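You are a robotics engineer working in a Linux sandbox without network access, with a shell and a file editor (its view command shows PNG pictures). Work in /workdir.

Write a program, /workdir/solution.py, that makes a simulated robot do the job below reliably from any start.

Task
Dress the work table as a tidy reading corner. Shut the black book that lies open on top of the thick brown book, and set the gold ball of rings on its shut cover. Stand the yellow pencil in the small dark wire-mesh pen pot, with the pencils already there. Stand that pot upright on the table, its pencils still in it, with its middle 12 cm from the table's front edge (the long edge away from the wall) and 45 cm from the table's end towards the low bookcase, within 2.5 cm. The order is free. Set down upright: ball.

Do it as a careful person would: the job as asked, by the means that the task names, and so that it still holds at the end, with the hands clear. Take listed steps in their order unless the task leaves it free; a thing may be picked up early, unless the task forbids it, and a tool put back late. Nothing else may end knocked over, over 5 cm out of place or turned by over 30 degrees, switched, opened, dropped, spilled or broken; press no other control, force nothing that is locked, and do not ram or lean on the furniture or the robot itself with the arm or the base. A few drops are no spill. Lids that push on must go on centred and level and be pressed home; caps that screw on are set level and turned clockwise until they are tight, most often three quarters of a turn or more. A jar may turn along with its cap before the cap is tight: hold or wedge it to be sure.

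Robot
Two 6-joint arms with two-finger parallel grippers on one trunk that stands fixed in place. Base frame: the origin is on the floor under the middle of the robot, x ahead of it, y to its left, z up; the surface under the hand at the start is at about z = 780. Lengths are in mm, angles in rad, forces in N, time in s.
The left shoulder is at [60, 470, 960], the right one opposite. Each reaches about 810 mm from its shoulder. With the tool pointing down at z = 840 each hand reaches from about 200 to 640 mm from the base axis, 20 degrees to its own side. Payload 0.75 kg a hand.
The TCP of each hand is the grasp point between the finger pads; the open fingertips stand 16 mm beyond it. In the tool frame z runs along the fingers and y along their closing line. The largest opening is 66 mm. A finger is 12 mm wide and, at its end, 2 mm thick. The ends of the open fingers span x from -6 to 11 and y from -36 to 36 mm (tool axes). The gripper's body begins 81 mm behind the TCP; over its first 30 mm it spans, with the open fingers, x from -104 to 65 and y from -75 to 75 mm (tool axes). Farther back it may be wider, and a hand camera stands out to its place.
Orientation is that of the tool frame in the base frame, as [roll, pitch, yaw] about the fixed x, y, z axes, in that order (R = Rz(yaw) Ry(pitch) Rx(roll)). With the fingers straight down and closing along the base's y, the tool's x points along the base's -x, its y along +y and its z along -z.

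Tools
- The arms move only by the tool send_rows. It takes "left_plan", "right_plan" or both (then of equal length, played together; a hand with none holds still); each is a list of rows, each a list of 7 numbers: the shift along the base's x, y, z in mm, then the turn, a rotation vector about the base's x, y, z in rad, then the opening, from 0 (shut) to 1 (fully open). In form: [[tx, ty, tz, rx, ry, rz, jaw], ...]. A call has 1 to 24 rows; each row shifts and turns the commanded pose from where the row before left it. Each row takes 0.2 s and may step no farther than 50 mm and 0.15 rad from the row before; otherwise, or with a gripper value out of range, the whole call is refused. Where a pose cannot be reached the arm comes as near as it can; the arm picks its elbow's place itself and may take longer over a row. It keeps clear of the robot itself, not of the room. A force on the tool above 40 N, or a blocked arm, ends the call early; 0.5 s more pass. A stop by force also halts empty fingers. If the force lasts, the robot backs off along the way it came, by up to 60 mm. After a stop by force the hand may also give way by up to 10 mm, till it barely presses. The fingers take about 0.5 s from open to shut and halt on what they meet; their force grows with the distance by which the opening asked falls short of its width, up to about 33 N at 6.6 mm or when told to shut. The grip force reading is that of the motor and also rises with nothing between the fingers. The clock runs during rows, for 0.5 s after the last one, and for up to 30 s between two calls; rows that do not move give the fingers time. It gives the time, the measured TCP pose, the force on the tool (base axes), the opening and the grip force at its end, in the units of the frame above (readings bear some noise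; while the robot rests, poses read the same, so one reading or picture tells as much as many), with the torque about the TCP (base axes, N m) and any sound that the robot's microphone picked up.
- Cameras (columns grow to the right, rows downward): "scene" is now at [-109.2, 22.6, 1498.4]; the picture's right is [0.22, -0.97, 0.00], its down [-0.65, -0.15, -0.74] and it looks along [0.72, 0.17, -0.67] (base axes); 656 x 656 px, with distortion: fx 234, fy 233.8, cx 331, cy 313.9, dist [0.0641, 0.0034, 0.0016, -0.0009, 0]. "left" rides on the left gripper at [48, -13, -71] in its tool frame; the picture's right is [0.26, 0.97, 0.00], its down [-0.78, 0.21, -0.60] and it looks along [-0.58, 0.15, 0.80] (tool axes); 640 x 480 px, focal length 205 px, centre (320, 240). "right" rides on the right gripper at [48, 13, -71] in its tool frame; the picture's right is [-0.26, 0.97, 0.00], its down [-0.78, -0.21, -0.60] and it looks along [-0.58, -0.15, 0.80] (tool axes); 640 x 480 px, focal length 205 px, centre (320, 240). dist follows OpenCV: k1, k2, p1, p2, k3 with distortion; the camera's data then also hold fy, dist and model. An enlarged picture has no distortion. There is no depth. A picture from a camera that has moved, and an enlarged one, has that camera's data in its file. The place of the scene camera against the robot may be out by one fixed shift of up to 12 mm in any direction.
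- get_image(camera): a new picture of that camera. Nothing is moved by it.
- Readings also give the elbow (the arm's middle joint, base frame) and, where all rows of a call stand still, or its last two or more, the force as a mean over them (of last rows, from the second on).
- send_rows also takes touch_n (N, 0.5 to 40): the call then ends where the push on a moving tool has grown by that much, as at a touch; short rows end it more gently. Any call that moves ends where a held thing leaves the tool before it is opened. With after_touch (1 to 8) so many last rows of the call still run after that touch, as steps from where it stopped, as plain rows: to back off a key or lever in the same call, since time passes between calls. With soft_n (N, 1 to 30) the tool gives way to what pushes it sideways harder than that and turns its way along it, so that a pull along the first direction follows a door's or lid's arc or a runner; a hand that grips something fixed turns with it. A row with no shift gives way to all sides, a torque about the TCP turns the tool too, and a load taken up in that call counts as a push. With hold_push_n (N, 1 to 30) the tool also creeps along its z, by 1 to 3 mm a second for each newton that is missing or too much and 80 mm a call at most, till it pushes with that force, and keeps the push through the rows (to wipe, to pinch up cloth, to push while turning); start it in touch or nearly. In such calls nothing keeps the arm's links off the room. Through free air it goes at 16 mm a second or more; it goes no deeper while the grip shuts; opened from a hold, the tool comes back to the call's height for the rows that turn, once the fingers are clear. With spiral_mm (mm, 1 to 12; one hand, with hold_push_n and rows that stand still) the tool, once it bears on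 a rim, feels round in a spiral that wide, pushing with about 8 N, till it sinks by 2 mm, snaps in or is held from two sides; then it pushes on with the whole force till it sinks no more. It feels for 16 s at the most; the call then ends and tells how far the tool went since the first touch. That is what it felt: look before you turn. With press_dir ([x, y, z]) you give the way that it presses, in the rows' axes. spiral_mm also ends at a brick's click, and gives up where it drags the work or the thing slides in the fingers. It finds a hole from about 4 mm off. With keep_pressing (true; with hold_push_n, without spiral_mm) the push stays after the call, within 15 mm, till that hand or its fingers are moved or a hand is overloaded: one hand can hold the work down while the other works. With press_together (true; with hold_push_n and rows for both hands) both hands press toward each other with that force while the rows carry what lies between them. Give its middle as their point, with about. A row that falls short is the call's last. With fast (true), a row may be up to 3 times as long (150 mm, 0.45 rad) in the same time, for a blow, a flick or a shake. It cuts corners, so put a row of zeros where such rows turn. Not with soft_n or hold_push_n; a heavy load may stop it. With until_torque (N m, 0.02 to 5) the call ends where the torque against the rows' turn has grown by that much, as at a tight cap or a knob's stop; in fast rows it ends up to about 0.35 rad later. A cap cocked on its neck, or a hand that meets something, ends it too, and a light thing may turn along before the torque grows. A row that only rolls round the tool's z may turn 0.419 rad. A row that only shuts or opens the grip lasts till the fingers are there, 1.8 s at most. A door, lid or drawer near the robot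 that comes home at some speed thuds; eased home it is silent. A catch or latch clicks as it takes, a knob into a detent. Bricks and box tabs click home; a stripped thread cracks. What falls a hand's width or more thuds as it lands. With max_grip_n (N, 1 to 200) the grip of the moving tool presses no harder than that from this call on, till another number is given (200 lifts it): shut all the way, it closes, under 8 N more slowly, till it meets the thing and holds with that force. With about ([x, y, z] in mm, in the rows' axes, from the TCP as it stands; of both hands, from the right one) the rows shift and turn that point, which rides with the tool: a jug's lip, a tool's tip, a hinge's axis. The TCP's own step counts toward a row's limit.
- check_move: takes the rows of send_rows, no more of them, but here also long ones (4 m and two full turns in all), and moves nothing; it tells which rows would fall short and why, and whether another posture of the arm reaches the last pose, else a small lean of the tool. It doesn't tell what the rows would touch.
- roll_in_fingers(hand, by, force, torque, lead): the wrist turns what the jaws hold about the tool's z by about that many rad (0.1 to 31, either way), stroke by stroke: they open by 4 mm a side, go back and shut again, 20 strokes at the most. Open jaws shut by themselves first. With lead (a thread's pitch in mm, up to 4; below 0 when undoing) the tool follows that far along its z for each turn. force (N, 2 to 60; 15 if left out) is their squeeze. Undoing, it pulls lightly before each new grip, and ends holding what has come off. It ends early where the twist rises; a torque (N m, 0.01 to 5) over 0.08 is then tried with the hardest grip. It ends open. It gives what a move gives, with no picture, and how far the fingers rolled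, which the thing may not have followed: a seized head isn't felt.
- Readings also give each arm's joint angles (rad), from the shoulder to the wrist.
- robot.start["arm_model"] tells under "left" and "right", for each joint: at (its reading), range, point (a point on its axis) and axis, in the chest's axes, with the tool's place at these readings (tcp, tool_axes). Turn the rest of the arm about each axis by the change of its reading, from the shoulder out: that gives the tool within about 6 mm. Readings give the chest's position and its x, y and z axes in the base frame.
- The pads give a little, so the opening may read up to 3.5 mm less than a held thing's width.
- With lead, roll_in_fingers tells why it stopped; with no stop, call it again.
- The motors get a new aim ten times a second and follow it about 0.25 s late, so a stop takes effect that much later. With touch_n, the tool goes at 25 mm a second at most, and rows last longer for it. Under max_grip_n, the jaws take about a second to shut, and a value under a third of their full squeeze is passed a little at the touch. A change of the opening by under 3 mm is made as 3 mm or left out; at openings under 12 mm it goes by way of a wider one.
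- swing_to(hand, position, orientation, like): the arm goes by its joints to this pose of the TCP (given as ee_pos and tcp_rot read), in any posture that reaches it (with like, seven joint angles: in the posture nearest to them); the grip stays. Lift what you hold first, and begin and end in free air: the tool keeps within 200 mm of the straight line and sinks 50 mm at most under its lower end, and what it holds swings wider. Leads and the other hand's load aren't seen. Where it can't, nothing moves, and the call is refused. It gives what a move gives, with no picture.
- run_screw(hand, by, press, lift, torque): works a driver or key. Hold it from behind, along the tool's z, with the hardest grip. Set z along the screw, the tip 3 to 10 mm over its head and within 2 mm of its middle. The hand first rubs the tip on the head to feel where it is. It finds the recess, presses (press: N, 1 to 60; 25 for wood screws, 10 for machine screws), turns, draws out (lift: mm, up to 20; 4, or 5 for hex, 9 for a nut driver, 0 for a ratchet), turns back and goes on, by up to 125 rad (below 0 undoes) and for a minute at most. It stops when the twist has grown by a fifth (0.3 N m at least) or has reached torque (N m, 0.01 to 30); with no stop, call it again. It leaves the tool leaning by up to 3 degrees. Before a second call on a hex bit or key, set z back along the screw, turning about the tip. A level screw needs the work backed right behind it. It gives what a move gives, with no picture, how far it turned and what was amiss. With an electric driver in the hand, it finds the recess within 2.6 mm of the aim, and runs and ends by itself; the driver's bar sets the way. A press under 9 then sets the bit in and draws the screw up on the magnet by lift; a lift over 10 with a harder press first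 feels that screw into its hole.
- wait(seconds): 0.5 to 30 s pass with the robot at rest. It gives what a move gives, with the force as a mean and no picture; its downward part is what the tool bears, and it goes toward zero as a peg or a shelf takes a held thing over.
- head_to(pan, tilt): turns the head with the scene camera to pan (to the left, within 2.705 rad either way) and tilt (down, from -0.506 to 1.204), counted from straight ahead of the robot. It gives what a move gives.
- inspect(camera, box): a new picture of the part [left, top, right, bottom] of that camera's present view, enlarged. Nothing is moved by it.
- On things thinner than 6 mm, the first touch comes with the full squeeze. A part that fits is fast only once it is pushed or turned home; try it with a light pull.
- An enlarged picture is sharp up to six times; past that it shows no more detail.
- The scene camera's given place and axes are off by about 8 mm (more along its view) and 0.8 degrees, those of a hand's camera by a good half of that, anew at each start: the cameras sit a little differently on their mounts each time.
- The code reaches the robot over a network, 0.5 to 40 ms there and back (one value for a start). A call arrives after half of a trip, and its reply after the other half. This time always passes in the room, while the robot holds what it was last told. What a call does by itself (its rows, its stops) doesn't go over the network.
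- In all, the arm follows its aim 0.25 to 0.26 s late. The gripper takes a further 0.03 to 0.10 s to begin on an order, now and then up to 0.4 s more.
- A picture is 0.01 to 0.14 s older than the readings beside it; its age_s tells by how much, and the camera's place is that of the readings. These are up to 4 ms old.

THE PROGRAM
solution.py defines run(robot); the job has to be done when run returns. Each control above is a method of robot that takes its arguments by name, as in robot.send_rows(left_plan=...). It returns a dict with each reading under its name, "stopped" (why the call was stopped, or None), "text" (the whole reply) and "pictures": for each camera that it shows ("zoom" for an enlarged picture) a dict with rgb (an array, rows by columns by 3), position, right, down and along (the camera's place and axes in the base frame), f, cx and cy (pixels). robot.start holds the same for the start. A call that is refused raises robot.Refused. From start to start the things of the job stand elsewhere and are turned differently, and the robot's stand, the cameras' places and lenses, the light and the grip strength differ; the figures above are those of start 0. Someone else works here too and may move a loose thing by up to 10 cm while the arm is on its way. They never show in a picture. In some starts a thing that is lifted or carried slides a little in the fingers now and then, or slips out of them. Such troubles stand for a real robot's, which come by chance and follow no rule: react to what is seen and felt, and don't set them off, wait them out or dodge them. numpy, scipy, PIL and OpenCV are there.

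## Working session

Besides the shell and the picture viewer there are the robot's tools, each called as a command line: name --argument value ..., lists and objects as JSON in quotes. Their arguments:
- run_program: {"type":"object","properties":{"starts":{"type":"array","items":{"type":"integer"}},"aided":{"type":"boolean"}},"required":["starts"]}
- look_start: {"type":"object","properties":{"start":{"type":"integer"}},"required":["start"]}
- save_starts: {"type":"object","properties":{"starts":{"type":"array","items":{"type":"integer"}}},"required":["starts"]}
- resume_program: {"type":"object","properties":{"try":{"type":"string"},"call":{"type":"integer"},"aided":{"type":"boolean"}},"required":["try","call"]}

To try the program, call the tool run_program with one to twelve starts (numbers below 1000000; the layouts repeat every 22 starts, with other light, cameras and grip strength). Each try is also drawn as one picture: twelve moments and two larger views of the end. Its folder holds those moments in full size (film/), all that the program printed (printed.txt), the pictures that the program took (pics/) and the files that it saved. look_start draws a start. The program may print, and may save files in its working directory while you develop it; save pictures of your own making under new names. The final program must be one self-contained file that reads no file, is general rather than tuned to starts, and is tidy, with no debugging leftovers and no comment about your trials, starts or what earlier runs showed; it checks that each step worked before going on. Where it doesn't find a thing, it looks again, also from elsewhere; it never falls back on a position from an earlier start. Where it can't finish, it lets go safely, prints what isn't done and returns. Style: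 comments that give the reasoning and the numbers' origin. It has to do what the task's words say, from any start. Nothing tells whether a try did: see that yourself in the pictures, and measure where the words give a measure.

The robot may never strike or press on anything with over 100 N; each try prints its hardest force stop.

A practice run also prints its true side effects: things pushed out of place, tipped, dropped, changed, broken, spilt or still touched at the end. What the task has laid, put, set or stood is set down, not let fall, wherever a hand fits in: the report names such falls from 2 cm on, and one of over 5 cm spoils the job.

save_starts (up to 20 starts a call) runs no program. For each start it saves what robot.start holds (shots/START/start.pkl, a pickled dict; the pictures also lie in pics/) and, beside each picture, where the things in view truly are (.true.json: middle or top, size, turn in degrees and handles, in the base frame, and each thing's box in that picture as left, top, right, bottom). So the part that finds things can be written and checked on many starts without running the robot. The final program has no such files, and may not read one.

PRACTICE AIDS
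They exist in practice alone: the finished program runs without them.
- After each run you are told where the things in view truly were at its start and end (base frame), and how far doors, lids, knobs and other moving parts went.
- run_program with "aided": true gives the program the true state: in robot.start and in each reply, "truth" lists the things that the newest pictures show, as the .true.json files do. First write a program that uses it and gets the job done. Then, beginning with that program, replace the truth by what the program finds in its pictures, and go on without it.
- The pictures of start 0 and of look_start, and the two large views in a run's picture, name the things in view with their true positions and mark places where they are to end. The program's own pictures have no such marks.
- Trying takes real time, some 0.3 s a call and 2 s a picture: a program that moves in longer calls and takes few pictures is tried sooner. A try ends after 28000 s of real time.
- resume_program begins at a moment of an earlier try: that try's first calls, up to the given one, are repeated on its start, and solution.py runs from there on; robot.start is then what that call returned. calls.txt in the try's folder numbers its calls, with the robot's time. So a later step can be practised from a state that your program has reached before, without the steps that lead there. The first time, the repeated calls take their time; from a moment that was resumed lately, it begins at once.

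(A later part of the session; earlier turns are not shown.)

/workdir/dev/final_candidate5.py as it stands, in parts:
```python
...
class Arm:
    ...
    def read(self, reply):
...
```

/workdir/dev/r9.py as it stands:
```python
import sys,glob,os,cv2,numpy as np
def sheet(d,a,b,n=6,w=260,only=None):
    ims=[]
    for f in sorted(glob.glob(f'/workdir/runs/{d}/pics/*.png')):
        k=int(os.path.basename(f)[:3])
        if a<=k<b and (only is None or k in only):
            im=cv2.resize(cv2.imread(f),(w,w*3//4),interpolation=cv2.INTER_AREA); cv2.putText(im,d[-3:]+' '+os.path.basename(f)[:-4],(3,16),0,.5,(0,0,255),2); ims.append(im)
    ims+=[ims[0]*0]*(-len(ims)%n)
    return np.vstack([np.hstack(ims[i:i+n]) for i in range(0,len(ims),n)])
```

run_program --starts '[246,247,248,249,250,251]'

```text
start 246: the program ran to its end; ended at 328 s after 229 calls; force stops 0; side effects: none; picture: runs/049_start246/film.png
truly, at the start (base frame, mm): pencil middle [531.0, 127.0, 784.0], turned -146.0 degrees; pen pot middle [530.0, 0.0, 829.0], turned -90.0 degrees; cover of marsh and meadowsweet middle [349.0, -202.0, 856.0], turned to 165.9 degrees (shut 0.0, open 185.0); ring ball ornament middle [263.0, -279.0, 829.0], turned 167.0 degrees; book middle [479.0, -201.0, 825.0], turned -90.0 degrees; work table top top [616.0, -150.0, 780.0], turned -90.0 degrees; inner swivel ring middle [263.0, -279.0, 829.0], turned to -0.0 degrees (shut 0.0, open 360.0); outer swivel ring middle [263.0, -279.0, 829.0], turned to -0.0 degrees (shut 0.0, open 360.0); middle swivel ring middle [263.0, -279.0, 829.0], turned to -0.0 degrees (shut 0.0, open 360.0); pages of marsh and meadowsweet middle [477.0, -201.0, 833.0], turned to -0.0 degrees (shut 0.0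, open 180.0); cover of the far side of the moor middle [474.0, -200.0, 819.0], turned to -0.0 degrees (shut 0.0, open 185.0); pages of the far side of the moor middle [468.0, -200.0, 809.0], turned to -0.0 degrees (shut 0.0, open 180.0); book middle [470.0, -200.0, 790.0], turned -90.0 degrees; pencil middle [520.0, -16.0, 857.0], turned -91.0 degrees; pencil middle [533.0, -17.0, 856.0], turned -99.0 degrees; loan card middle [530.0, -410.0, 781.0], turned -96.0 degrees
truly, at the end (base frame, mm): pencil middle [312.0, 117.0, 857.0], turned 79.0 degrees; pen pot middle [321.0, 99.0, 829.0], turned -96.0 degrees; cover of marsh and meadowsweet middle [485.0, -197.0, 837.0], turned to -0.0 degrees (shut 0.0, open 185.0); ring ball ornament middle [481.0, -197.0, 887.0], turned 167.0 degrees; book middle [481.0, -197.0, 825.0], turned -91.0 degrees; work table top top [616.0, -150.0, 780.0], turned -90.0 degrees; sponge middle [520.0, -625.0, 796.0]; loan card middle [530.0, -410.0, 781.0], turned -96.0 degrees; spray bottle middle [530.0, -775.0, 915.0], turned 110.0 degrees; inner swivel ring middle [481.0, -197.0, 887.0], turned to 0.0 degrees (shut 0.0, open 360.0); outer swivel ring middle [481.0, -197.0, 887.0], turned to 0.0 degrees (shut 0.0, open 360.0); middle swivel ring middle [481.0, -197.0, 887.0], turned to 0.0 degrees (shut 0.0, open 360.0); rubber stamp middle [605.0, -515.0, 819.0], turned -78.0 degrees
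truly, parts that move: cover of marsh and meadowsweet turns from 0 (shut) to 185 (open) degrees: 165.9 at the start, -0 to 165.9 on the way, -0 at the end; inner swivel ring turns from 0 (shut) to 360 (open) degrees: -0 at the start, -0 to -0 on the way, 0 at the end; outer swivel ring turns from 0 (shut) to 360 (open) degrees: -0 at the start, -0 to -0 on the way, 0 at the end; middle swivel ring turns from 0 (shut) to 360 (open) degrees: -0 at the start, -0 to -0 on the way, 0 at the end; pages of marsh and meadowsweet turns from 0 (shut) to 180 (open) degrees: -0 at the start, -0 to -0 on the way, -0 at the end; cover of the far side of the moor turns from 0 (shut) to 185 (open) degrees: -0 at the start, -0 to -0 on the way, -0 at the end; pages of the far side of the moor turns from 0 (shut) to 180 (open) degrees: -0 at the start, -0 to -0 on the way, -0 at the end; lamp shade turns from 0 (shut) to 55 (open) degrees: -0 at the start, -0 to -0 on the way, -0 at the end
The reading corner is dressed.

start 247: the program ran to its end; ended at 370 s after 238 calls; force stops 0; side effects: none; picture: runs/049_start247/film.png
truly, at the start (base frame, mm): pencil middle [537.0, 259.0, 786.0], turned 55.0 degrees; pen pot middle [530.0, 100.0, 829.0], turned -90.0 degrees; cover of marsh and meadowsweet middle [348.0, -101.0, 852.0], turned to 169.5 degrees (shut 0.0, open 185.0); ring ball ornament middle [277.0, -237.0, 829.0], turned 129.0 degrees; book middle [479.0, -101.0, 825.0], turned -90.0 degrees; work table top top [616.0, -50.0, 780.0], turned -90.0 degrees; inner swivel ring middle [277.0, -237.0, 829.0], turned to 0.4 degrees (shut 0.0, open 360.0); outer swivel ring middle [277.0, -237.0, 829.0], turned to 0.4 degrees (shut 0.0, open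 360.0); middle swivel ring middle [277.0, -237.0, 829.0], turned to 0.0 degrees (shut 0.0, open 360.0); pages of marsh and meadowsweet middle [477.0, -101.0, 833.0], turned to -0.0 degrees (shut 0.0, open 180.0); cover of the far side of the moor middle [474.0, -100.0, 819.0], turned to -0.0 degrees (shut 0.0, open 185.0); pencil middle [520.0, 84.0, 857.0], turned -91.0 degrees; pencil middle [533.0, 83.0, 856.0], turned -99.0 degrees; loan card middle [530.0, -310.0, 781.0], turned -96.0 degrees
truly, at the end (base frame, mm): pencil middle [341.0, 192.0, 870.0], turned -109.0 degrees; pen pot middle [324.0, 197.0, 829.0], turned -87.0 degrees; cover of marsh and meadowsweet middle [483.0, -92.0, 837.0], turned to -0.0 degrees (shut 0.0, open 185.0); ring ball ornament middle [480.0, -92.0, 887.0], turned 128.0 degrees; book middle [480.0, -92.0, 825.0], turned -92.0 degrees; work table top top [616.0, -50.0, 780.0], turned -90.0 degrees; spray bottle trigger middle [543.0, -709.0, 1005.0], turned to -0.0 degrees (shut 0.0, open 20.0); spray bottle middle [530.0, -675.0, 915.0], turned 110.0 degrees; sponge middle [520.0, -525.0, 796.0]; pencil middle [315.0, 180.0, 857.0], turned -89.0 degrees; pencil middle [327.0, 180.0, 856.0], turned -97.0 degrees
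truly, parts that move: cover of marsh and meadowsweet turns from 0 (shut) to 185 (open) degrees: 169.5 at the start, -0 to 169.5 on the way, -0 at the end; inner swivel ring turns from 0 (shut) to 360 (open) degrees: 0.4 at the start, 0.2 to 0.4 on the way, 0.2 at the end; outer swivel ring turns from 0 (shut) to 360 (open) degrees: 0.4 at the start, 0.2 to 0.4 on the way, 0.2 at the end; middle swivel ring turns from 0 (shut) to 360 (open) degrees: 0 at the start, -0.2 to 0 on the way, -0.2 at the end; pages of marsh and meadowsweet turns from 0 (shut) to 180 (open) degrees: -0 at the start, -0 to -0 on the way, -0 at the end; cover of the far side of the moor turns from 0 (shut) to 185 (open) degrees: -0 at the start, -0 to -0 on the way, -0 at the end; spray bottle trigger turns from 0 (shut) to 20 (open) degrees: -0 at the start, -0 to -0 on the way, -0 at the end; pages of the far side of the moor turns from 0 (shut) to 180 (open) degrees: -0 at the start, -0 to -0 on the way, -0 at the end
Trying to stand the yellow pencil in the pot: the pencil is no longer where it was.
The reading corner is dressed.

start 248: the program ran to its end; ended at 333 s after 223 calls; force stops 0; side effects: none; picture: runs/049_start248/film.png
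truly, at the start (base frame, mm): pencil middle [539.0, 226.0, 784.0], turned -49.0 degrees; pen pot middle [530.0, 100.0, 829.0], turned -90.0 degrees; cover of marsh and meadowsweet middle [351.0, -101.0, 863.0], turned to 159.7 degrees (shut 0.0, open 185.0); ring ball ornament middle [297.0, -109.0, 828.0], turned -168.0 degrees; book middle [479.0, -101.0, 825.0], turned -90.0 degrees; work table top top [616.0, -50.0, 780.0], turned -90.0 degrees; outer swivel ring middle [297.0, -109.0, 828.0], turned to -0.0 degrees (shut 0.0, open 360.0); middle swivel ring middle [297.0, -109.0, 828.0], turned to -0.0 degrees (shut 0.0, open 360.0); inner swivel ring middle [297.0, -109.0, 828.0], turned to -0.0 degrees (shut 0.0, open 360.0); pages of marsh and meadowsweet middle [477.0, -101.0, 833.0], turned to -0.0 degrees (shut 0.0, open 180.0); cover of the far side of the moor middle [474.0, -100.0, 819.0], turned to -0.0 degrees (shut 0.0, open 185.0); pencil middle [520.0, 84.0, 857.0], turned -91.0 degrees; pages of the far side of the moor middle [468.0, -100.0, 809.0], turned to -0.0 degrees (shut 0.0, open 180.0); pencil middle [533.0, 83.0, 856.0], turned -99.0 degrees; book middle [470.0, -100.0, 790.0], turned -90.0 degrees; loan card middle [530.0, -310.0, 781.0], turned -96.0 degrees
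truly, at the end (base frame, mm): pencil middle [304.0, 184.0, 860.0], turned 65.0 degrees; pen pot middle [321.0, 198.0, 829.0], turned -92.0 degrees; cover of marsh and meadowsweet middle [483.0, -101.0, 837.0], turned to -0.0 degrees (shut 0.0, open 185.0); ring ball ornament middle [480.0, -102.0, 887.0], turned -168.0 degrees; book middle [479.0, -101.0, 825.0], turned -90.0 degrees; work table top top [616.0, -50.0, 780.0], turned -90.0 degrees; spray bottle trigger middle [543.0, -709.0, 1005.0], turned to -0.0 degrees (shut 0.0, open 20.0); spray bottle middle [530.0, -675.0, 915.0], turned 110.0 degrees; sponge middle [520.0, -525.0, 796.0]; pencil middle [315.0, 183.0, 856.0], turned -100.0 degrees; pencil middle [325.0, 181.0, 856.0], turned -103.0 degrees; rubber stamp middle [605.0, -415.0, 819.0], turned -78.0 degrees; loan card middle [530.0, -310.0, 781.0], turned -96.0 degrees
truly, parts that move: cover of marsh and meadowsweet turns from 0 (shut) to 185 (open) degrees: 159.7 at the start, -0 to 159.7 on the way, -0 at the end; outer swivel ring turns from 0 (shut) to 360 (open) degrees: -0 at the start, -0 to -0 on the way, 0 at the end; middle swivel ring turns from 0 (shut) to 360 (open) degrees: -0 at the start, -0 to -0 on the way, 0 at the end; inner swivel ring turns from 0 (shut) to 360 (open) degrees: -0 at the start, -0 to -0 on the way, 0 at the end; pages of marsh and meadowsweet turns from 0 (shut) to 180 (open) degrees: -0 at the start, -0 to -0 on the way, -0 at the end; cover of the far side of the moor turns from 0 (shut) to 185 (open) degrees: -0 at the start, -0 to -0 on the way, -0 at the end; pages of the far side of the moor turns from 0 (shut) to 180 (open) degrees: -0 at the start, -0 to -0 on the way, -0 at the end; embosser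 lever turns from 0 (shut) to 34 (open) degrees: -0 at the start, -0 to -0 on the way, -0 at the end
The reading corner is dressed.

start 249: the program ran to its end; ended at 317 s after 214 calls; force stops 0; side effects: none; picture: runs/049_start249/film.png
truly, at the start (base frame, mm): pencil middle [529.0, 148.0, 784.0], turned 177.0 degrees; pen pot middle [530.0, 0.0, 829.0], turned -90.0 degrees; cover of marsh and meadowsweet middle [350.0, -202.0, 861.0], turned to 162.1 degrees (shut 0.0, open 185.0); ring ball ornament middle [288.0, -299.0, 828.0], turned 32.0 degrees; book middle [479.0, -201.0, 825.0], turned -90.0 degrees; work table top top [616.0, -150.0, 780.0], turned -90.0 degrees; middle swivel ring middle [288.0, -299.0, 828.0], turned to -0.0 degrees (shut 0.0, open 360.0); outer swivel ring middle [288.0, -299.0, 828.0], turned to -0.0 degrees (shut 0.0, open 360.0); inner swivel ring middle [288.0, -299.0, 828.0], turned to -0.0 degrees (shut 0.0, open 360.0); pencil middle [520.0, -16.0, 857.0], turned -91.0 degrees; pencil middle [533.0, -17.0, 856.0], turned -99.0 degrees; pages of marsh and meadowsweet middle [477.0, -201.0, 833.0], turned to -0.0 degrees (shut 0.0, open 180.0); cover of the far side of the moor middle [474.0, -200.0, 819.0], turned to -0.0 degrees (shut 0.0, open 185.0); pages of the far side of the moor middle [468.0, -200.0, 809.0], turned to -0.0 degrees (shut 0.0, open 180.0); book middle [470.0, -200.0, 790.0], turned -90.0 degrees
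truly, at the end (base frame, mm): pencil middle [302.0, 101.0, 870.0], turned -79.0 degrees; pen pot middle [326.0, 99.0, 829.0], turned -86.0 degrees; cover of marsh and meadowsweet middle [482.0, -201.0, 837.0], turned to -0.0 degrees (shut 0.0, open 185.0); ring ball ornament middle [478.0, -202.0, 887.0], turned 56.0 degrees; book middle [479.0, -201.0, 825.0], turned -90.0 degrees; work table top top [616.0, -150.0, 780.0], turned -90.0 degrees; sponge middle [520.0, -625.0, 796.0]; middle swivel ring middle [478.0, -202.0, 887.0], turned to 0.0 degrees (shut 0.0, open 360.0); outer swivel ring middle [478.0, -202.0, 887.0], turned to 0.0 degrees (shut 0.0, open 360.0); inner swivel ring middle [478.0, -202.0, 887.0], turned to -0.0 degrees (shut 0.0, open 360.0); loan card middle [530.0, -410.0, 781.0], turned -96.0 degrees; spray bottle middle [530.0, -775.0, 915.0], turned 110.0 degrees; rubber stamp middle [605.0, -515.0, 819.0], turned -78.0 degrees; pages of marsh and meadowsweet middle [477.0, -201.0, 833.0], turned to -0.0 degrees (shut 0.0, open 180.0)
truly, parts that move: cover of marsh and meadowsweet turns from 0 (shut) to 185 (open) degrees: 162.1 at the start, -0 to 162.1 on the way, -0 at the end; middle swivel ring turns from 0 (shut) to 360 (open) degrees: -0 at the start, -0 to -0 on the way, 0 at the end; outer swivel ring turns from 0 (shut) to 360 (open) degrees: -0 at the start, -0 to -0 on the way, 0 at the end; inner swivel ring turns from 0 (shut) to 360 (open) degrees: -0 at the start, -0 to -0 on the way, -0 at the end; pages of marsh and meadowsweet turns from 0 (shut) to 180 (open) degrees: -0 at the start, -0 to -0 on the way, -0 at the end; cover of the far side of the moor turns from 0 (shut) to 185 (open) degrees: -0 at the start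, -0 to -0 on the way, -0 at the end; pages of the far side of the moor turns from 0 (shut) to 180 (open) degrees: -0 at the start, -0 to -0 on the way, -0 at the end; lamp shade turns from 0 (shut) to 55 (open) degrees: -0 at the start, -0 to -0 on the way, -0 at the end
The reading corner is dressed.

start 250: the program ran to its end; ended at 375 s after 257 calls; force stops 0; side effects: none; picture: runs/049_start250/film.png
truly, at the start (base frame, mm): pencil middle [604.0, 176.0, 784.0], turned -3.0 degrees; pen pot middle [580.0, 50.0, 829.0], turned -90.0 degrees; cover of marsh and meadowsweet middle [397.0, -151.0, 834.0], turned to 185.0 degrees (shut 0.0, open 185.0); ring ball ornament middle [355.0, -308.0, 828.0], turned -157.0 degrees; book middle [529.0, -151.0, 825.0], turned -90.0 degrees; work table top top [666.0, -100.0, 780.0], turned -90.0 degrees; middle swivel ring middle [355.0, -308.0, 828.0], turned to 0.0 degrees (shut 0.0, open 360.0); inner swivel ring middle [355.0, -308.0, 828.0], turned to 0.0 degrees (shut 0.0, open 360.0); outer swivel ring middle [355.0, -308.0, 828.0], turned to 4.4 degrees (shut 0.0, open 360.0); pages of marsh and meadowsweet middle [527.0, -151.0, 833.0], turned to -0.0 degrees (shut 0.0, open 180.0); cover of the far side of the moor middle [524.0, -150.0, 819.0], turned to -0.0 degrees (shut 0.0, open 185.0); pages of the far side of the moor middle [518.0, -150.0, 809.0], turned to -0.0 degrees (shut 0.0, open 180.0); book middle [520.0, -150.0, 790.0], turned -90.0 degrees; pencil middle [570.0, 34.0, 857.0], turned -91.0 degrees; pencil middle [583.0, 33.0, 856.0], turned -99.0 degrees; loan card middle [580.0, -360.0, 781.0], turned -96.0 degrees
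truly, at the end (base frame, mm): pencil middle [352.0, 131.0, 861.0], turned 60.0 degrees; pen pot middle [372.0, 145.0, 829.0], turned -83.0 degrees; cover of marsh and meadowsweet middle [533.0, -159.0, 837.0], turned to -0.0 degrees (shut 0.0, open 185.0); ring ball ornament middle [530.0, -158.0, 887.0], turned -156.0 degrees; book middle [530.0, -159.0, 825.0], turned -88.0 degrees; work table top top [666.0, -100.0, 780.0], turned -90.0 degrees; spray bottle trigger middle [593.0, -759.0, 1005.0], turned to -0.0 degrees (shut 0.0, open 20.0); sponge middle [570.0, -575.0, 796.0]; spray bottle middle [580.0, -725.0, 915.0], turned 110.0 degrees
truly, parts that move: cover of marsh and meadowsweet turns from 0 (shut) to 185 (open) degrees: 185 at the start, -0 to 185 on the way, -0 at the end; middle swivel ring turns from 0 (shut) to 360 (open) degrees: 0 at the start, 0 to 0 on the way, 0 at the end; inner swivel ring turns from 0 (shut) to 360 (open) degrees: 0 at the start, 0 to 0 on the way, 0 at the end; outer swivel ring turns from 0 (shut) to 360 (open) degrees: 4.4 at the start, 4.4 to 4.4 on the way, 4.4 at the end; pages of marsh and meadowsweet turns from 0 (shut) to 180 (open) degrees: -0 at the start, -0 to -0 on the way, -0 at the end; cover of the far side of the moor turns from 0 (shut) to 185 (open) degrees: -0 at the start, -0 to -0 on the way, -0 at the end; pages of the far side of the moor turns from 0 (shut) to 180 (open) degrees: -0 at the start, -0 to -0 on the way, -0 at the end; lamp shade turns from 0 (shut) to 55 (open) degrees: -0 at the start, -0 to -0 on the way, -0 at the end
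Trying to stand the yellow pencil in the pot: the left arm was stopped: stopped in row 11 (left hand): the held thing left the tool; the commanded pose is now the measured one.
The reading corner is dressed.

start 251: the program ran to its end; ended at 421 s after 283 calls; force stops 0; side effects: none; picture: runs/049_start251/film.png
truly, at the start (base frame, mm): pencil middle [587.0, 212.0, 784.0], turned -36.0 degrees; pen pot middle [580.0, 100.0, 829.0], turned -90.0 degrees; cover of marsh and meadowsweet middle [398.0, -101.0, 855.0], turned to 166.8 degrees (shut 0.0, open 185.0); ring ball ornament middle [341.0, -237.0, 829.0], turned 73.0 degrees; book middle [529.0, -101.0, 825.0], turned -90.0 degrees; work table top top [666.0, -50.0, 780.0], turned -90.0 degrees; inner swivel ring middle [341.0, -237.0, 829.0], turned to -0.0 degrees (shut 0.0, open 360.0); outer swivel ring middle [341.0, -237.0, 829.0], turned to -0.0 degrees (shut 0.0, open 360.0); middle swivel ring middle [341.0, -237.0, 829.0], turned to -0.0 degrees (shut 0.0, open 360.0); pages of marsh and meadowsweet middle [527.0, -101.0, 833.0], turned to -0.0 degrees (shut 0.0, open 180.0); cover of the far side of the moor middle [524.0, -100.0, 819.0], turned to -0.0 degrees (shut 0.0, open 185.0); pages of the far side of the moor middle [518.0, -100.0, 809.0], turned to -0.0 degrees (shut 0.0, open 180.0); pencil middle [570.0, 84.0, 857.0], turned -91.0 degrees; pencil middle [583.0, 83.0, 856.0], turned -99.0 degrees
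truly, at the end (base frame, mm): pencil middle [351.0, 184.0, 858.0], turned 86.0 degrees; pen pot middle [369.0, 198.0, 829.0], turned -98.0 degrees; cover of marsh and meadowsweet middle [536.0, -94.0, 837.0], turned to -0.0 degrees (shut 0.0, open 185.0); ring ball ornament middle [535.0, -93.0, 887.0], turned 121.0 degrees; book middle [532.0, -94.0, 825.0], turned -91.0 degrees; work table top top [666.0, -50.0, 780.0], turned -90.0 degrees; spray bottle trigger middle [592.0, -710.0, 1005.0], turned to -0.0 degrees (shut 0.0, open 20.0); spray bottle middle [580.0, -675.0, 915.0], turned 110.0 degrees; sponge middle [570.0, -525.0, 796.0]; pencil middle [363.0, 183.0, 856.0], turned -103.0 degrees; pencil middle [370.0, 181.0, 856.0], turned -104.0 degrees
truly, parts that move: cover of marsh and meadowsweet turns from 0 (shut) to 185 (open) degrees: 166.8 at the start, -0 to 166.8 on the way, -0 at the end; inner swivel ring turns from 0 (shut) to 360 (open) degrees: -0 at the start, -0 to -0 on the way, -0 at the end; outer swivel ring turns from 0 (shut) to 360 (open) degrees: -0 at the start, -0 to -0 on the way, 0 at the end; middle swivel ring turns from 0 (shut) to 360 (open) degrees: -0 at the start, -0 to -0 on the way, -0 at the end; pages of marsh and meadowsweet turns from 0 (shut) to 180 (open) degrees: -0 at the start, -0 to -0 on the way, -0 at the end; cover of the far side of the moor turns from 0 (shut) to 185 (open) degrees: -0 at the start, -0 to -0 on the way, -0 at the end; pages of the far side of the moor turns from 0 (shut) to 180 (open) degrees: -0 at the start, -0 to -0 on the way, -0 at the end; spray bottle trigger turns from 0 (shut) to 20 (open) degrees: -0 at the start, -0 to -0 on the way, -0 at the end
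The reading corner is dressed.
```

run_program --starts '[252,253,254,255,256,257]'

```text
start 252: the program ran to its end; ended at 338 s after 228 calls; force stops 0; side effects: none; picture: runs/050_start252/film.png
truly, at the start (base frame, mm): pencil middle [528.0, 190.0, 784.0], turned -160.0 degrees; pen pot middle [530.0, 50.0, 829.0], turned -90.0 degrees; cover of marsh and meadowsweet middle [347.0, -151.0, 834.0], turned to 185.0 degrees (shut 0.0, open 185.0); ring ball ornament middle [292.0, -332.0, 828.0], turned -54.0 degrees; book middle [479.0, -151.0, 825.0], turned -90.0 degrees; work table top top [616.0, -100.0, 780.0], turned -90.0 degrees; outer swivel ring middle [292.0, -332.0, 828.0], turned to -0.0 degrees (shut 0.0, open 360.0); middle swivel ring middle [292.0, -332.0, 828.0], turned to -0.0 degrees (shut 0.0, open 360.0); inner swivel ring middle [292.0, -332.0, 828.0], turned to -0.0 degrees (shut 0.0, open 360.0); pages of marsh and meadowsweet middle [477.0, -151.0, 833.0], turned to -0.0 degrees (shut 0.0, open 180.0); cover of the far side of the moor middle [474.0, -150.0, 819.0], turned to -0.0 degrees (shut 0.0, open 185.0); pages of the far side of the moor middle [468.0, -150.0, 809.0], turned to -0.0 degrees (shut 0.0, open 180.0); book middle [470.0, -150.0, 790.0], turned -90.0 degrees; pencil middle [520.0, 34.0, 857.0], turned -91.0 degrees; pencil middle [533.0, 33.0, 856.0], turned -99.0 degrees
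truly, at the end (base frame, mm): pencil middle [292.0, 135.0, 869.0], turned -132.0 degrees; pen pot middle [321.0, 147.0, 829.0], turned -90.0 degrees; cover of marsh and meadowsweet middle [485.0, -161.0, 837.0], turned to -0.0 degrees (shut 0.0, open 185.0); ring ball ornament middle [482.0, -158.0, 887.0], turned -124.0 degrees; book middle [482.0, -161.0, 825.0], turned -87.0 degrees; work table top top [616.0, -100.0, 780.0], turned -90.0 degrees; sponge middle [520.0, -575.0, 796.0]; spray bottle middle [530.0, -725.0, 915.0], turned 110.0 degrees; loan card middle [530.0, -360.0, 781.0], turned -96.0 degrees; rubber stamp middle [605.0, -465.0, 819.0], turned -78.0 degrees
truly, parts that move: cover of marsh and meadowsweet turns from 0 (shut) to 185 (open) degrees: 185 at the start, -0 to 185 on the way, -0 at the end; outer swivel ring turns from 0 (shut) to 360 (open) degrees: -0 at the start, -0 to -0 on the way, -0 at the end; middle swivel ring turns from 0 (shut) to 360 (open) degrees: -0 at the start, -0 to -0 on the way, -0 at the end; inner swivel ring turns from 0 (shut) to 360 (open) degrees: -0 at the start, -0 to -0 on the way, -0 at the end; pages of marsh and meadowsweet turns from 0 (shut) to 180 (open) degrees: -0 at the start, -0 to -0 on the way, -0 at the end; cover of the far side of the moor turns from 0 (shut) to 185 (open) degrees: -0 at the start, -0 to -0 on the way, -0 at the end; pages of the far side of the moor turns from 0 (shut) to 180 (open) degrees: -0 at the start, -0 to -0 on the way, -0 at the end; embosser lever turns from 0 (shut) to 34 (open) degrees: -0 at the start, -0 to -0 on the way, -0 at the end
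The reading corner is dressed.

start 253: the program ran to its end; ended at 331 s after 225 calls; force stops 0; side effects: none; picture: runs/050_start253/film.png
truly, at the start (base frame, mm): pencil middle [548.0, 130.0, 784.0], turned -90.0 degrees; pen pot middle [530.0, 0.0, 829.0], turned -90.0 degrees; cover of marsh and meadowsweet middle [350.0, -201.0, 862.0], turned to 161.2 degrees (shut 0.0, open 185.0); ring ball ornament middle [297.0, -242.0, 829.0], turned 112.0 degrees; book middle [479.0, -201.0, 825.0], turned -90.0 degrees; work table top top [616.0, -150.0, 780.0], turned -90.0 degrees; outer swivel ring middle [297.0, -242.0, 829.0], turned to -0.0 degrees (shut 0.0, open 360.0); middle swivel ring middle [297.0, -242.0, 829.0], turned to -0.0 degrees (shut 0.0, open 360.0); inner swivel ring middle [297.0, -242.0, 829.0], turned to -0.0 degrees (shut 0.0, open 360.0); pages of marsh and meadowsweet middle [477.0, -201.0, 833.0], turned to -0.0 degrees (shut 0.0, open 180.0); cover of the far side of the moor middle [474.0, -200.0, 819.0], turned to -0.0 degrees (shut 0.0, open 185.0); pages of the far side of the moor middle [468.0, -200.0, 809.0], turned to -0.0 degrees (shut 0.0, open 180.0); book middle [470.0, -200.0, 790.0], turned -90.0 degrees; pencil middle [520.0, -16.0, 857.0], turned -91.0 degrees; pencil middle [533.0, -17.0, 856.0], turned -99.0 degrees
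truly, at the end (base frame, mm): pencil middle [302.0, 81.0, 862.0], turned 56.0 degrees; pen pot middle [324.0, 93.0, 829.0], turned -84.0 degrees; cover of marsh and meadowsweet middle [484.0, -197.0, 837.0], turned to -0.0 degrees (shut 0.0, open 185.0); ring ball ornament middle [483.0, -198.0, 887.0], turned 112.0 degrees; book middle [481.0, -197.0, 825.0], turned -91.0 degrees; work table top top [616.0, -150.0, 780.0], turned -90.0 degrees; spray bottle trigger middle [543.0, -809.0, 1005.0], turned to -0.0 degrees (shut 0.0, open 20.0); sponge middle [520.0, -625.0, 796.0]; loan card middle [530.0, -410.0, 781.0], turned -96.0 degrees; spray bottle middle [530.0, -775.0, 915.0], turned 110.0 degrees; inner swivel ring middle [483.0, -198.0, 887.0], turned to -0.0 degrees (shut 0.0, open 360.0); outer swivel ring middle [483.0, -198.0, 887.0], turned to -0.0 degrees (shut 0.0, open 360.0); middle swivel ring middle [483.0, -198.0, 887.0], turned to -0.0 degrees (shut 0.0, open 360.0); rubber stamp middle [605.0, -515.0, 819.0], turned -78.0 degrees
truly, parts that move: cover of marsh and meadowsweet turns from 0 (shut) to 185 (open) degrees: 161.2 at the start, -0 to 161.2 on the way, -0 at the end; outer swivel ring turns from 0 (shut) to 360 (open) degrees: -0 at the start, -0 to -0 on the way, -0 at the end; middle swivel ring turns from 0 (shut) to 360 (open) degrees: -0 at the start, -0 to -0 on the way, -0 at the end; inner swivel ring turns from 0 (shut) to 360 (open) degrees: -0 at the start, -0 to -0 on the way, -0 at the end; pages of marsh and meadowsweet turns from 0 (shut) to 180 (open) degrees: -0 at the start, -0 to -0 on the way, -0 at the end; cover of the far side of the moor turns from 0 (shut) to 185 (open) degrees: -0 at the start, -0 to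 -0 on the way, -0 at the end; pages of the far side of the moor turns from 0 (shut) to 180 (open) degrees: -0 at the start, -0 to -0 on the way, -0 at the end; lamp shade turns from 0 (shut) to 55 (open) degrees: -0 at the start, -0 to -0 on the way, -0 at the end
The reading corner is dressed.

start 254: the program ran to its end; ended at 350 s after 227 calls; force stops 0; side effects: none; picture: runs/050_start254/film.png
truly, at the start (base frame, mm): pencil middle [548.0, 130.0, 784.0], turned -90.0 degrees; pen pot middle [530.0, 0.0, 829.0], turned -90.0 degrees; cover of marsh and meadowsweet middle [346.0, -199.0, 834.0], turned to 185.0 degrees (shut 0.0, open 185.0); ring ball ornament middle [317.0, -394.0, 829.0], turned -48.0 degrees; book middle [479.0, -201.0, 825.0], turned -91.0 degrees; work table top top [616.0, -150.0, 780.0], turned -90.0 degrees; pages of marsh and meadowsweet middle [477.0, -201.0, 833.0], turned to -0.0 degrees (shut 0.0, open 180.0); cover of the far side of the moor middle [474.0, -200.0, 819.0], turned to -0.0 degrees (shut 0.0, open 185.0); pages of the far side of the moor middle [468.0, -200.0, 809.0], turned to -0.0 degrees (shut 0.0, open 180.0); inner swivel ring middle [317.0, -394.0, 829.0], turned to -0.0 degrees (shut 0.0, open 360.0); middle swivel ring middle [317.0, -394.0, 829.0], turned to 0.0 degrees (shut 0.0, open 360.0); outer swivel ring middle [317.0, -394.0, 829.0], turned to -0.0 degrees (shut 0.0, open 360.0); book middle [470.0, -200.0, 790.0], turned -90.0 degrees; pencil middle [520.0, -16.0, 857.0], turned -91.0 degrees; pencil middle [533.0, -17.0, 856.0], turned -99.0 degrees; loan card middle [530.0, -410.0, 781.0], turned -96.0 degrees
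truly, at the end (base frame, mm): pencil middle [312.0, 77.0, 860.0], turned 115.0 degrees; pen pot middle [327.0, 99.0, 829.0], turned -90.0 degrees; cover of marsh and meadowsweet middle [486.0, -213.0, 837.0], turned to -0.0 degrees (shut 0.0, open 185.0); ring ball ornament middle [479.0, -210.0, 887.0], turned -124.0 degrees; book middle [483.0, -213.0, 825.0], turned -88.0 degrees; work table top top [616.0, -150.0, 780.0], turned -90.0 degrees; sponge middle [520.0, -625.0, 796.0]; inner swivel ring middle [479.0, -210.0, 887.0], turned to 0.0 degrees (shut 0.0, open 360.0); middle swivel ring middle [479.0, -210.0, 887.0], turned to 0.0 degrees (shut 0.0, open 360.0); outer swivel ring middle [479.0, -210.0, 887.0], turned to 0.0 degrees (shut 0.0, open 360.0); loan card middle [530.0, -410.0, 781.0], turned -96.0 degrees; spray bottle middle [530.0, -775.0, 915.0], turned 110.0 degrees; rubber stamp middle [605.0, -515.0, 819.0], turned -78.0 degrees; pages of marsh and meadowsweet middle [481.0, -213.0, 833.0], turned to -0.0 degrees (shut 0.0, open 180.0)
truly, parts that move: cover of marsh and meadowsweet turns from 0 (shut) to 185 (open) degrees: 185 at the start, -0 to 185 on the way, -0 at the end; pages of marsh and meadowsweet turns from 0 (shut) to 180 (open) degrees: -0 at the start, -0 to -0 on the way, -0 at the end; cover of the far side of the moor turns from 0 (shut) to 185 (open) degrees: -0 at the start, -0 to -0 on the way, -0 at the end; pages of the far side of the moor turns from 0 (shut) to 180 (open) degrees: -0 at the start, -0 to -0 on the way, -0 at the end; inner swivel ring turns from 0 (shut) to 360 (open) degrees: -0 at the start, -0 to -0 on the way, 0 at the end; middle swivel ring turns from 0 (shut) to 360 (open) degrees: 0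 at the start, 0 to 0 on the way, 0 at the end; outer swivel ring turns from 0 (shut) to 360 (open) degrees: -0 at the start, -0 to -0 on the way, 0 at the end; lamp shade turns from 0 (shut) to 55 (open) degrees: -0 at the start, -0 to -0 on the way, -0 at the end
The reading corner is dressed.

start 255: the program ran to its end; ended at 312 s after 214 calls; force stops 0; side effects: none; picture: runs/050_start255/film.png
truly, at the start (base frame, mm): pencil middle [553.0, 169.0, 784.0], turned -33.0 degrees; pen pot middle [530.0, 50.0, 829.0], turned -90.0 degrees; cover of marsh and meadowsweet middle [352.0, -152.0, 865.0], turned to 158.0 degrees (shut 0.0, open 185.0); ring ball ornament middle [310.0, -200.0, 828.0], turned 10.0 degrees; book middle [479.0, -151.0, 825.0], turned -90.0 degrees; work table top top [616.0, -100.0, 780.0], turned -90.0 degrees; inner swivel ring middle [310.0, -200.0, 828.0], turned to -0.0 degrees (shut 0.0, open 360.0); middle swivel ring middle [310.0, -200.0, 828.0], turned to -0.0 degrees (shut 0.0, open 360.0); outer swivel ring middle [310.0, -200.0, 828.0], turned to -0.0 degrees (shut 0.0, open 360.0); pages of marsh and meadowsweet middle [477.0, -151.0, 833.0], turned to -0.0 degrees (shut 0.0, open 180.0); cover of the far side of the moor middle [474.0, -150.0, 819.0], turned to -0.0 degrees (shut 0.0, open 185.0); pages of the far side of the moor middle [468.0, -150.0, 809.0], turned to -0.0 degrees (shut 0.0, open 180.0); pencil middle [520.0, 34.0, 857.0], turned -91.0 degrees; book middle [470.0, -150.0, 790.0], turned -90.0 degrees; pencil middle [533.0, 33.0, 856.0], turned -99.0 degrees; loan card middle [530.0, -360.0, 781.0], turned -96.0 degrees
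truly, at the end (base frame, mm): pencil middle [309.0, 129.0, 858.0], turned 103.0 degrees; pen pot middle [323.0, 147.0, 829.0], turned -88.0 degrees; cover of marsh and meadowsweet middle [484.0, -148.0, 837.0], turned to -0.0 degrees (shut 0.0, open 185.0); ring ball ornament middle [478.0, -148.0, 887.0], turned 34.0 degrees; book middle [480.0, -148.0, 825.0], turned -91.0 degrees; work table top top [616.0, -100.0, 780.0], turned -90.0 degrees; spray bottle trigger middle [543.0, -759.0, 1005.0], turned to -0.0 degrees (shut 0.0, open 20.0); sponge middle [520.0, -575.0, 796.0]; spray bottle middle [530.0, -725.0, 915.0], turned 110.0 degrees; loan card middle [530.0, -360.0, 781.0], turned -96.0 degrees; rubber stamp middle [605.0, -465.0, 819.0], turned -78.0 degrees; pencil middle [320.0, 130.0, 856.0], turned -85.0 degrees; pencil middle [331.0, 131.0, 856.0], turned -90.0 degrees
truly, parts that move: cover of marsh and meadowsweet turns from 0 (shut) to 185 (open) degrees: 158 at the start, -0 to 158 on the way, -0 at the end; inner swivel ring turns from 0 (shut) to 360 (open) degrees: -0 at the start, -0 to -0 on the way, -0 at the end; middle swivel ring turns from 0 (shut) to 360 (open) degrees: -0 at the start, -0 to -0 on the way, -0 at the end; outer swivel ring turns from 0 (shut) to 360 (open) degrees: -0 at the start, -0 to -0 on the way, -0 at the end; pages of marsh and meadowsweet turns from 0 (shut) to 180 (open) degrees: -0 at the start, -0 to -0 on the way, -0 at the end; cover of the far side of the moor turns from 0 (shut) to 185 (open) degrees: -0 at the start, -0 to -0 on the way, -0 at the end; pages of the far side of the moor turns from 0 (shut) to 180 (open) degrees: -0 at the start, -0 to -0 on the way, -0 at the end; pages of mending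 old books turns from 0 (shut) to 180 (open) degrees: -0 at the start, -0 to -0 on the way, -0 at the end
The reading corner is dressed.

start 256: the program ran to its end; ended at 363 s after 233 calls; force stops 0; side effects: none; picture: runs/050_start256/film.png
truly, at the start (base frame, mm): pencil middle [546.0, 173.0, 784.0], turned -39.0 degrees; pen pot middle [530.0, 50.0, 829.0], turned -90.0 degrees; cover of marsh and meadowsweet middle [347.0, -151.0, 834.0], turned to 185.0 degrees (shut 0.0, open 185.0); ring ball ornament middle [326.0, -316.0, 828.0], turned -26.0 degrees; book middle [479.0, -151.0, 825.0], turned -90.0 degrees; work table top top [616.0, -100.0, 780.0], turned -90.0 degrees; inner swivel ring middle [326.0, -316.0, 828.0], turned to -0.0 degrees (shut 0.0, open 360.0); middle swivel ring middle [326.0, -316.0, 828.0], turned to -0.0 degrees (shut 0.0, open 360.0); outer swivel ring middle [326.0, -316.0, 828.0], turned to -0.0 degrees (shut 0.0, open 360.0); pages of marsh and meadowsweet middle [477.0, -151.0, 833.0], turned to -0.0 degrees (shut 0.0, open 180.0); cover of the far side of the moor middle [474.0, -150.0, 819.0], turned to -0.0 degrees (shut 0.0, open 185.0); book middle [470.0, -150.0, 790.0], turned -90.0 degrees; pencil middle [520.0, 34.0, 857.0], turned -91.0 degrees; pencil middle [533.0, 33.0, 856.0], turned -99.0 degrees
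truly, at the end (base frame, mm): pencil middle [302.0, 139.0, 860.0], turned 20.0 degrees; pen pot middle [323.0, 148.0, 829.0], turned -89.0 degrees; cover of marsh and meadowsweet middle [490.0, -165.0, 837.0], turned to -0.0 degrees (shut 0.0, open 185.0); ring ball ornament middle [486.0, -166.0, 887.0], turned -27.0 degrees; book middle [487.0, -166.0, 825.0], turned -87.0 degrees; work table top top [616.0, -100.0, 780.0], turned -90.0 degrees; spray bottle middle [530.0, -725.0, 915.0], turned 110.0 degrees; sponge middle [520.0, -575.0, 796.0]; loan card middle [530.0, -360.0, 781.0], turned -96.0 degrees; rubber stamp middle [605.0, -465.0, 819.0], turned -78.0 degrees; pencil middle [323.0, 132.0, 856.0], turned -93.0 degrees; pencil middle [330.0, 131.0, 856.0], turned -94.0 degrees
truly, parts that move: cover of marsh and meadowsweet turns from 0 (shut) to 185 (open) degrees: 185 at the start, -0 to 185 on the way, -0 at the end; inner swivel ring turns from 0 (shut) to 360 (open) degrees: -0 at the start, -0 to -0 on the way, 0 at the end; middle swivel ring turns from 0 (shut) to 360 (open) degrees: -0 at the start, -0 to -0 on the way, 0 at the end; outer swivel ring turns from 0 (shut) to 360 (open) degrees: -0 at the start, -0 to -0 on the way, 0 at the end; pages of marsh and meadowsweet turns from 0 (shut) to 180 (open) degrees: -0 at the start, -0 to -0 on the way, -0 at the end; cover of the far side of the moor turns from 0 (shut) to 185 (open) degrees: -0 at the start, -0 to -0 on the way, -0 at the end; spray bottle trigger turns from 0 (shut) to 20 (open) degrees: -0 at the start, -0 to -0 on the way, -0 at the end; pages of the far side of the moor turns from 0 (shut) to 180 (open) degrees: -0 at the start, -0 to -0 on the way, -0 at the end
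The reading corner is dressed.

start 257: the program ran to its end; ended at 380 s after 250 calls; force stops 0; side effects: none; picture: runs/050_start257/film.png
truly, at the start (base frame, mm): pencil middle [540.0, 188.0, 784.0], turned 180.0 degrees; pen pot middle [530.0, 50.0, 829.0], turned -90.0 degrees; cover of marsh and meadowsweet middle [350.0, -152.0, 859.0], turned to 163.2 degrees (shut 0.0, open 185.0); ring ball ornament middle [280.0, -246.0, 828.0], turned 68.0 degrees; book middle [479.0, -151.0, 825.0], turned -90.0 degrees; work table top top [616.0, -100.0, 780.0], turned -90.0 degrees; middle swivel ring middle [280.0, -246.0, 828.0], turned to -0.0 degrees (shut 0.0, open 360.0); inner swivel ring middle [280.0, -246.0, 828.0], turned to -0.0 degrees (shut 0.0, open 360.0); outer swivel ring middle [280.0, -246.0, 828.0], turned to -0.0 degrees (shut 0.0, open 360.0); pages of marsh and meadowsweet middle [477.0, -151.0, 833.0], turned to -0.0 degrees (shut 0.0, open 180.0); cover of the far side of the moor middle [474.0, -150.0, 819.0], turned to -0.0 degrees (shut 0.0, open 185.0); pages of the far side of the moor middle [468.0, -150.0, 809.0], turned to -0.0 degrees (shut 0.0, open 180.0); pencil middle [520.0, 34.0, 857.0], turned -91.0 degrees; book middle [470.0, -150.0, 790.0], turned -90.0 degrees; pencil middle [533.0, 33.0, 856.0], turned -99.0 degrees; loan card middle [530.0, -360.0, 781.0], turned -96.0 degrees
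truly, at the end (base frame, mm): pencil middle [313.0, 162.0, 857.0], turned -97.0 degrees; pen pot middle [325.0, 145.0, 829.0], turned -84.0 degrees; cover of marsh and meadowsweet middle [485.0, -147.0, 837.0], turned to -0.0 degrees (shut 0.0, open 185.0); ring ball ornament middle [482.0, -147.0, 887.0], turned 69.0 degrees; book middle [481.0, -146.0, 825.0], turned -91.0 degrees; work table top top [616.0, -100.0, 780.0], turned -90.0 degrees; spray bottle trigger middle [542.0, -760.0, 1005.0], turned to -0.0 degrees (shut 0.0, open 20.0); sponge middle [520.0, -575.0, 796.0]; spray bottle middle [530.0, -725.0, 915.0], turned 110.0 degrees; loan card middle [530.0, -360.0, 781.0], turned -96.0 degrees; rubber stamp middle [605.0, -465.0, 819.0], turned -78.0 degrees
truly, parts that move: cover of marsh and meadowsweet turns from 0 (shut) to 185 (open) degrees: 163.2 at the start, -0 to 163.2 on the way, -0 at the end; middle swivel ring turns from 0 (shut) to 360 (open) degrees: -0 at the start, -0 to -0 on the way, -0 at the end; inner swivel ring turns from 0 (shut) to 360 (open) degrees: -0 at the start, -0 to -0 on the way, -0 at the end; outer swivel ring turns from 0 (shut) to 360 (open) degrees: -0 at the start, -0 to -0 on the way, -0 at the end; pages of marsh and meadowsweet turns from 0 (shut) to 180 (open) degrees: -0 at the start, -0 to -0 on the way, -0 at the end; cover of the far side of the moor turns from 0 (shut) to 185 (open) degrees: -0 at the start, -0 to -0 on the way, -0 at the end; pages of the far side of the moor turns from 0 (shut) to 180 (open) degrees: -0 at the start, -0 to -0 on the way, -0 at the end; pages of the orchard diary turns from 0 (shut) to 180 (open) degrees: -0 at the start, -0 to -0 on the way, -0 at the end
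Trying to stand the yellow pencil in the pot: the fingers shut on nothing.
The reading corner is dressed.
```

```bash
cd /workdir && for d in 049_start247 049_start250 049_start251 050_start257; do echo $d; ls runs/$d/pics | grep png | awk -F_ '$1>95' | sed 's/.png//; s/_zoom/z/; s/_left/L/; s/_right/R/' | tr '\n' ' '; echo; done
```

```text
049_start247
096z 098z 099z 100z 105R 108R 111z 118R 127z 128z 129z 130z 131z 132z 133z 138L 141L 142z 164L 165z 168L 169z 176z 177z 178z 179z 180z 182z 183z 189L 192L 193z 201z 202z 203z 204z 205z 206z 207z 208z 213R 214z 220R 223R 224z 227z 234R 238R 239z 242R 243z 256z 257z 258z 259z 260z 262z 263z 264z 268R 269z 
049_start250
101z 102z 103z 104z 105z 106z 107z 113L 116L 121z 129L 139z 140z 141z 142z 143z 144z 145z 150L 153L 154z 171z 172z 173z 174z 175z 176z 178z 182L 186L 187z 201L 202z 205L 210z 217z 218z 219z 220z 221z 222z 223z 227R 228z 233R 236R 237z 239z 246R 250R 251z 259R 260z 277z 278z 279z 280z 281z 282z 283z 287R 288z 
049_start251
098z 099z 100z 101z 102z 104z 105z 110L 113L 114z 118z 125L 137z 138z 139z 140z 141z 142z 143z 148L 151L 152z 155z 162L 174z 175z 176z 177z 178z 179z 180z 185R 188R 190z 197R 207z 208z 209z 210z 211z 212z 213z 217L 221L 222z 236L 237z 241L 243z 250z 251z 252z 253z 254z 255z 256z 260R 261z 266R 269R 270z 273z 280R 284R 285z 292R 293z 309z 310z 311z 312z 313z 314z 315z 319R 320z 
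050_start257
098z 099z 100z 101z 102z 103z 104z 109R 112R 115z 122R 131z 132z 133z 134z 135z 136z 137z 142L 145L 146z 162z 163z 164z 165z 166z 168z 169z 175L 178L 179z 202L 203z 206L 207z 215z 216z 217z 218z 219z 220z 221z 226R 227z 232R 235R 236z 239z 245R 250R 251z 255R 256z 271z 272z 273z 274z 275z 276z 277z 282R 283z 
```

```bash
cd /workdir && python - <<'E'
exec(open('dev/r9.py').read())
rows=[sheet('049_start247',0,400,6,250,only=[133,142,169,180,193,262]),
sheet('049_start250',0,400,6,250,only=[145,154,176,178,187,281]),
sheet('049_start251',0,400,6,250,only=[114,118,139,155,176,209]),
sheet('050_start257',0,400,6,250,only=[137,146,166,169,179,275])]
cv2.imwrite('pics/a.png',np.vstack(rows))
E
```

```text
(no output)
```

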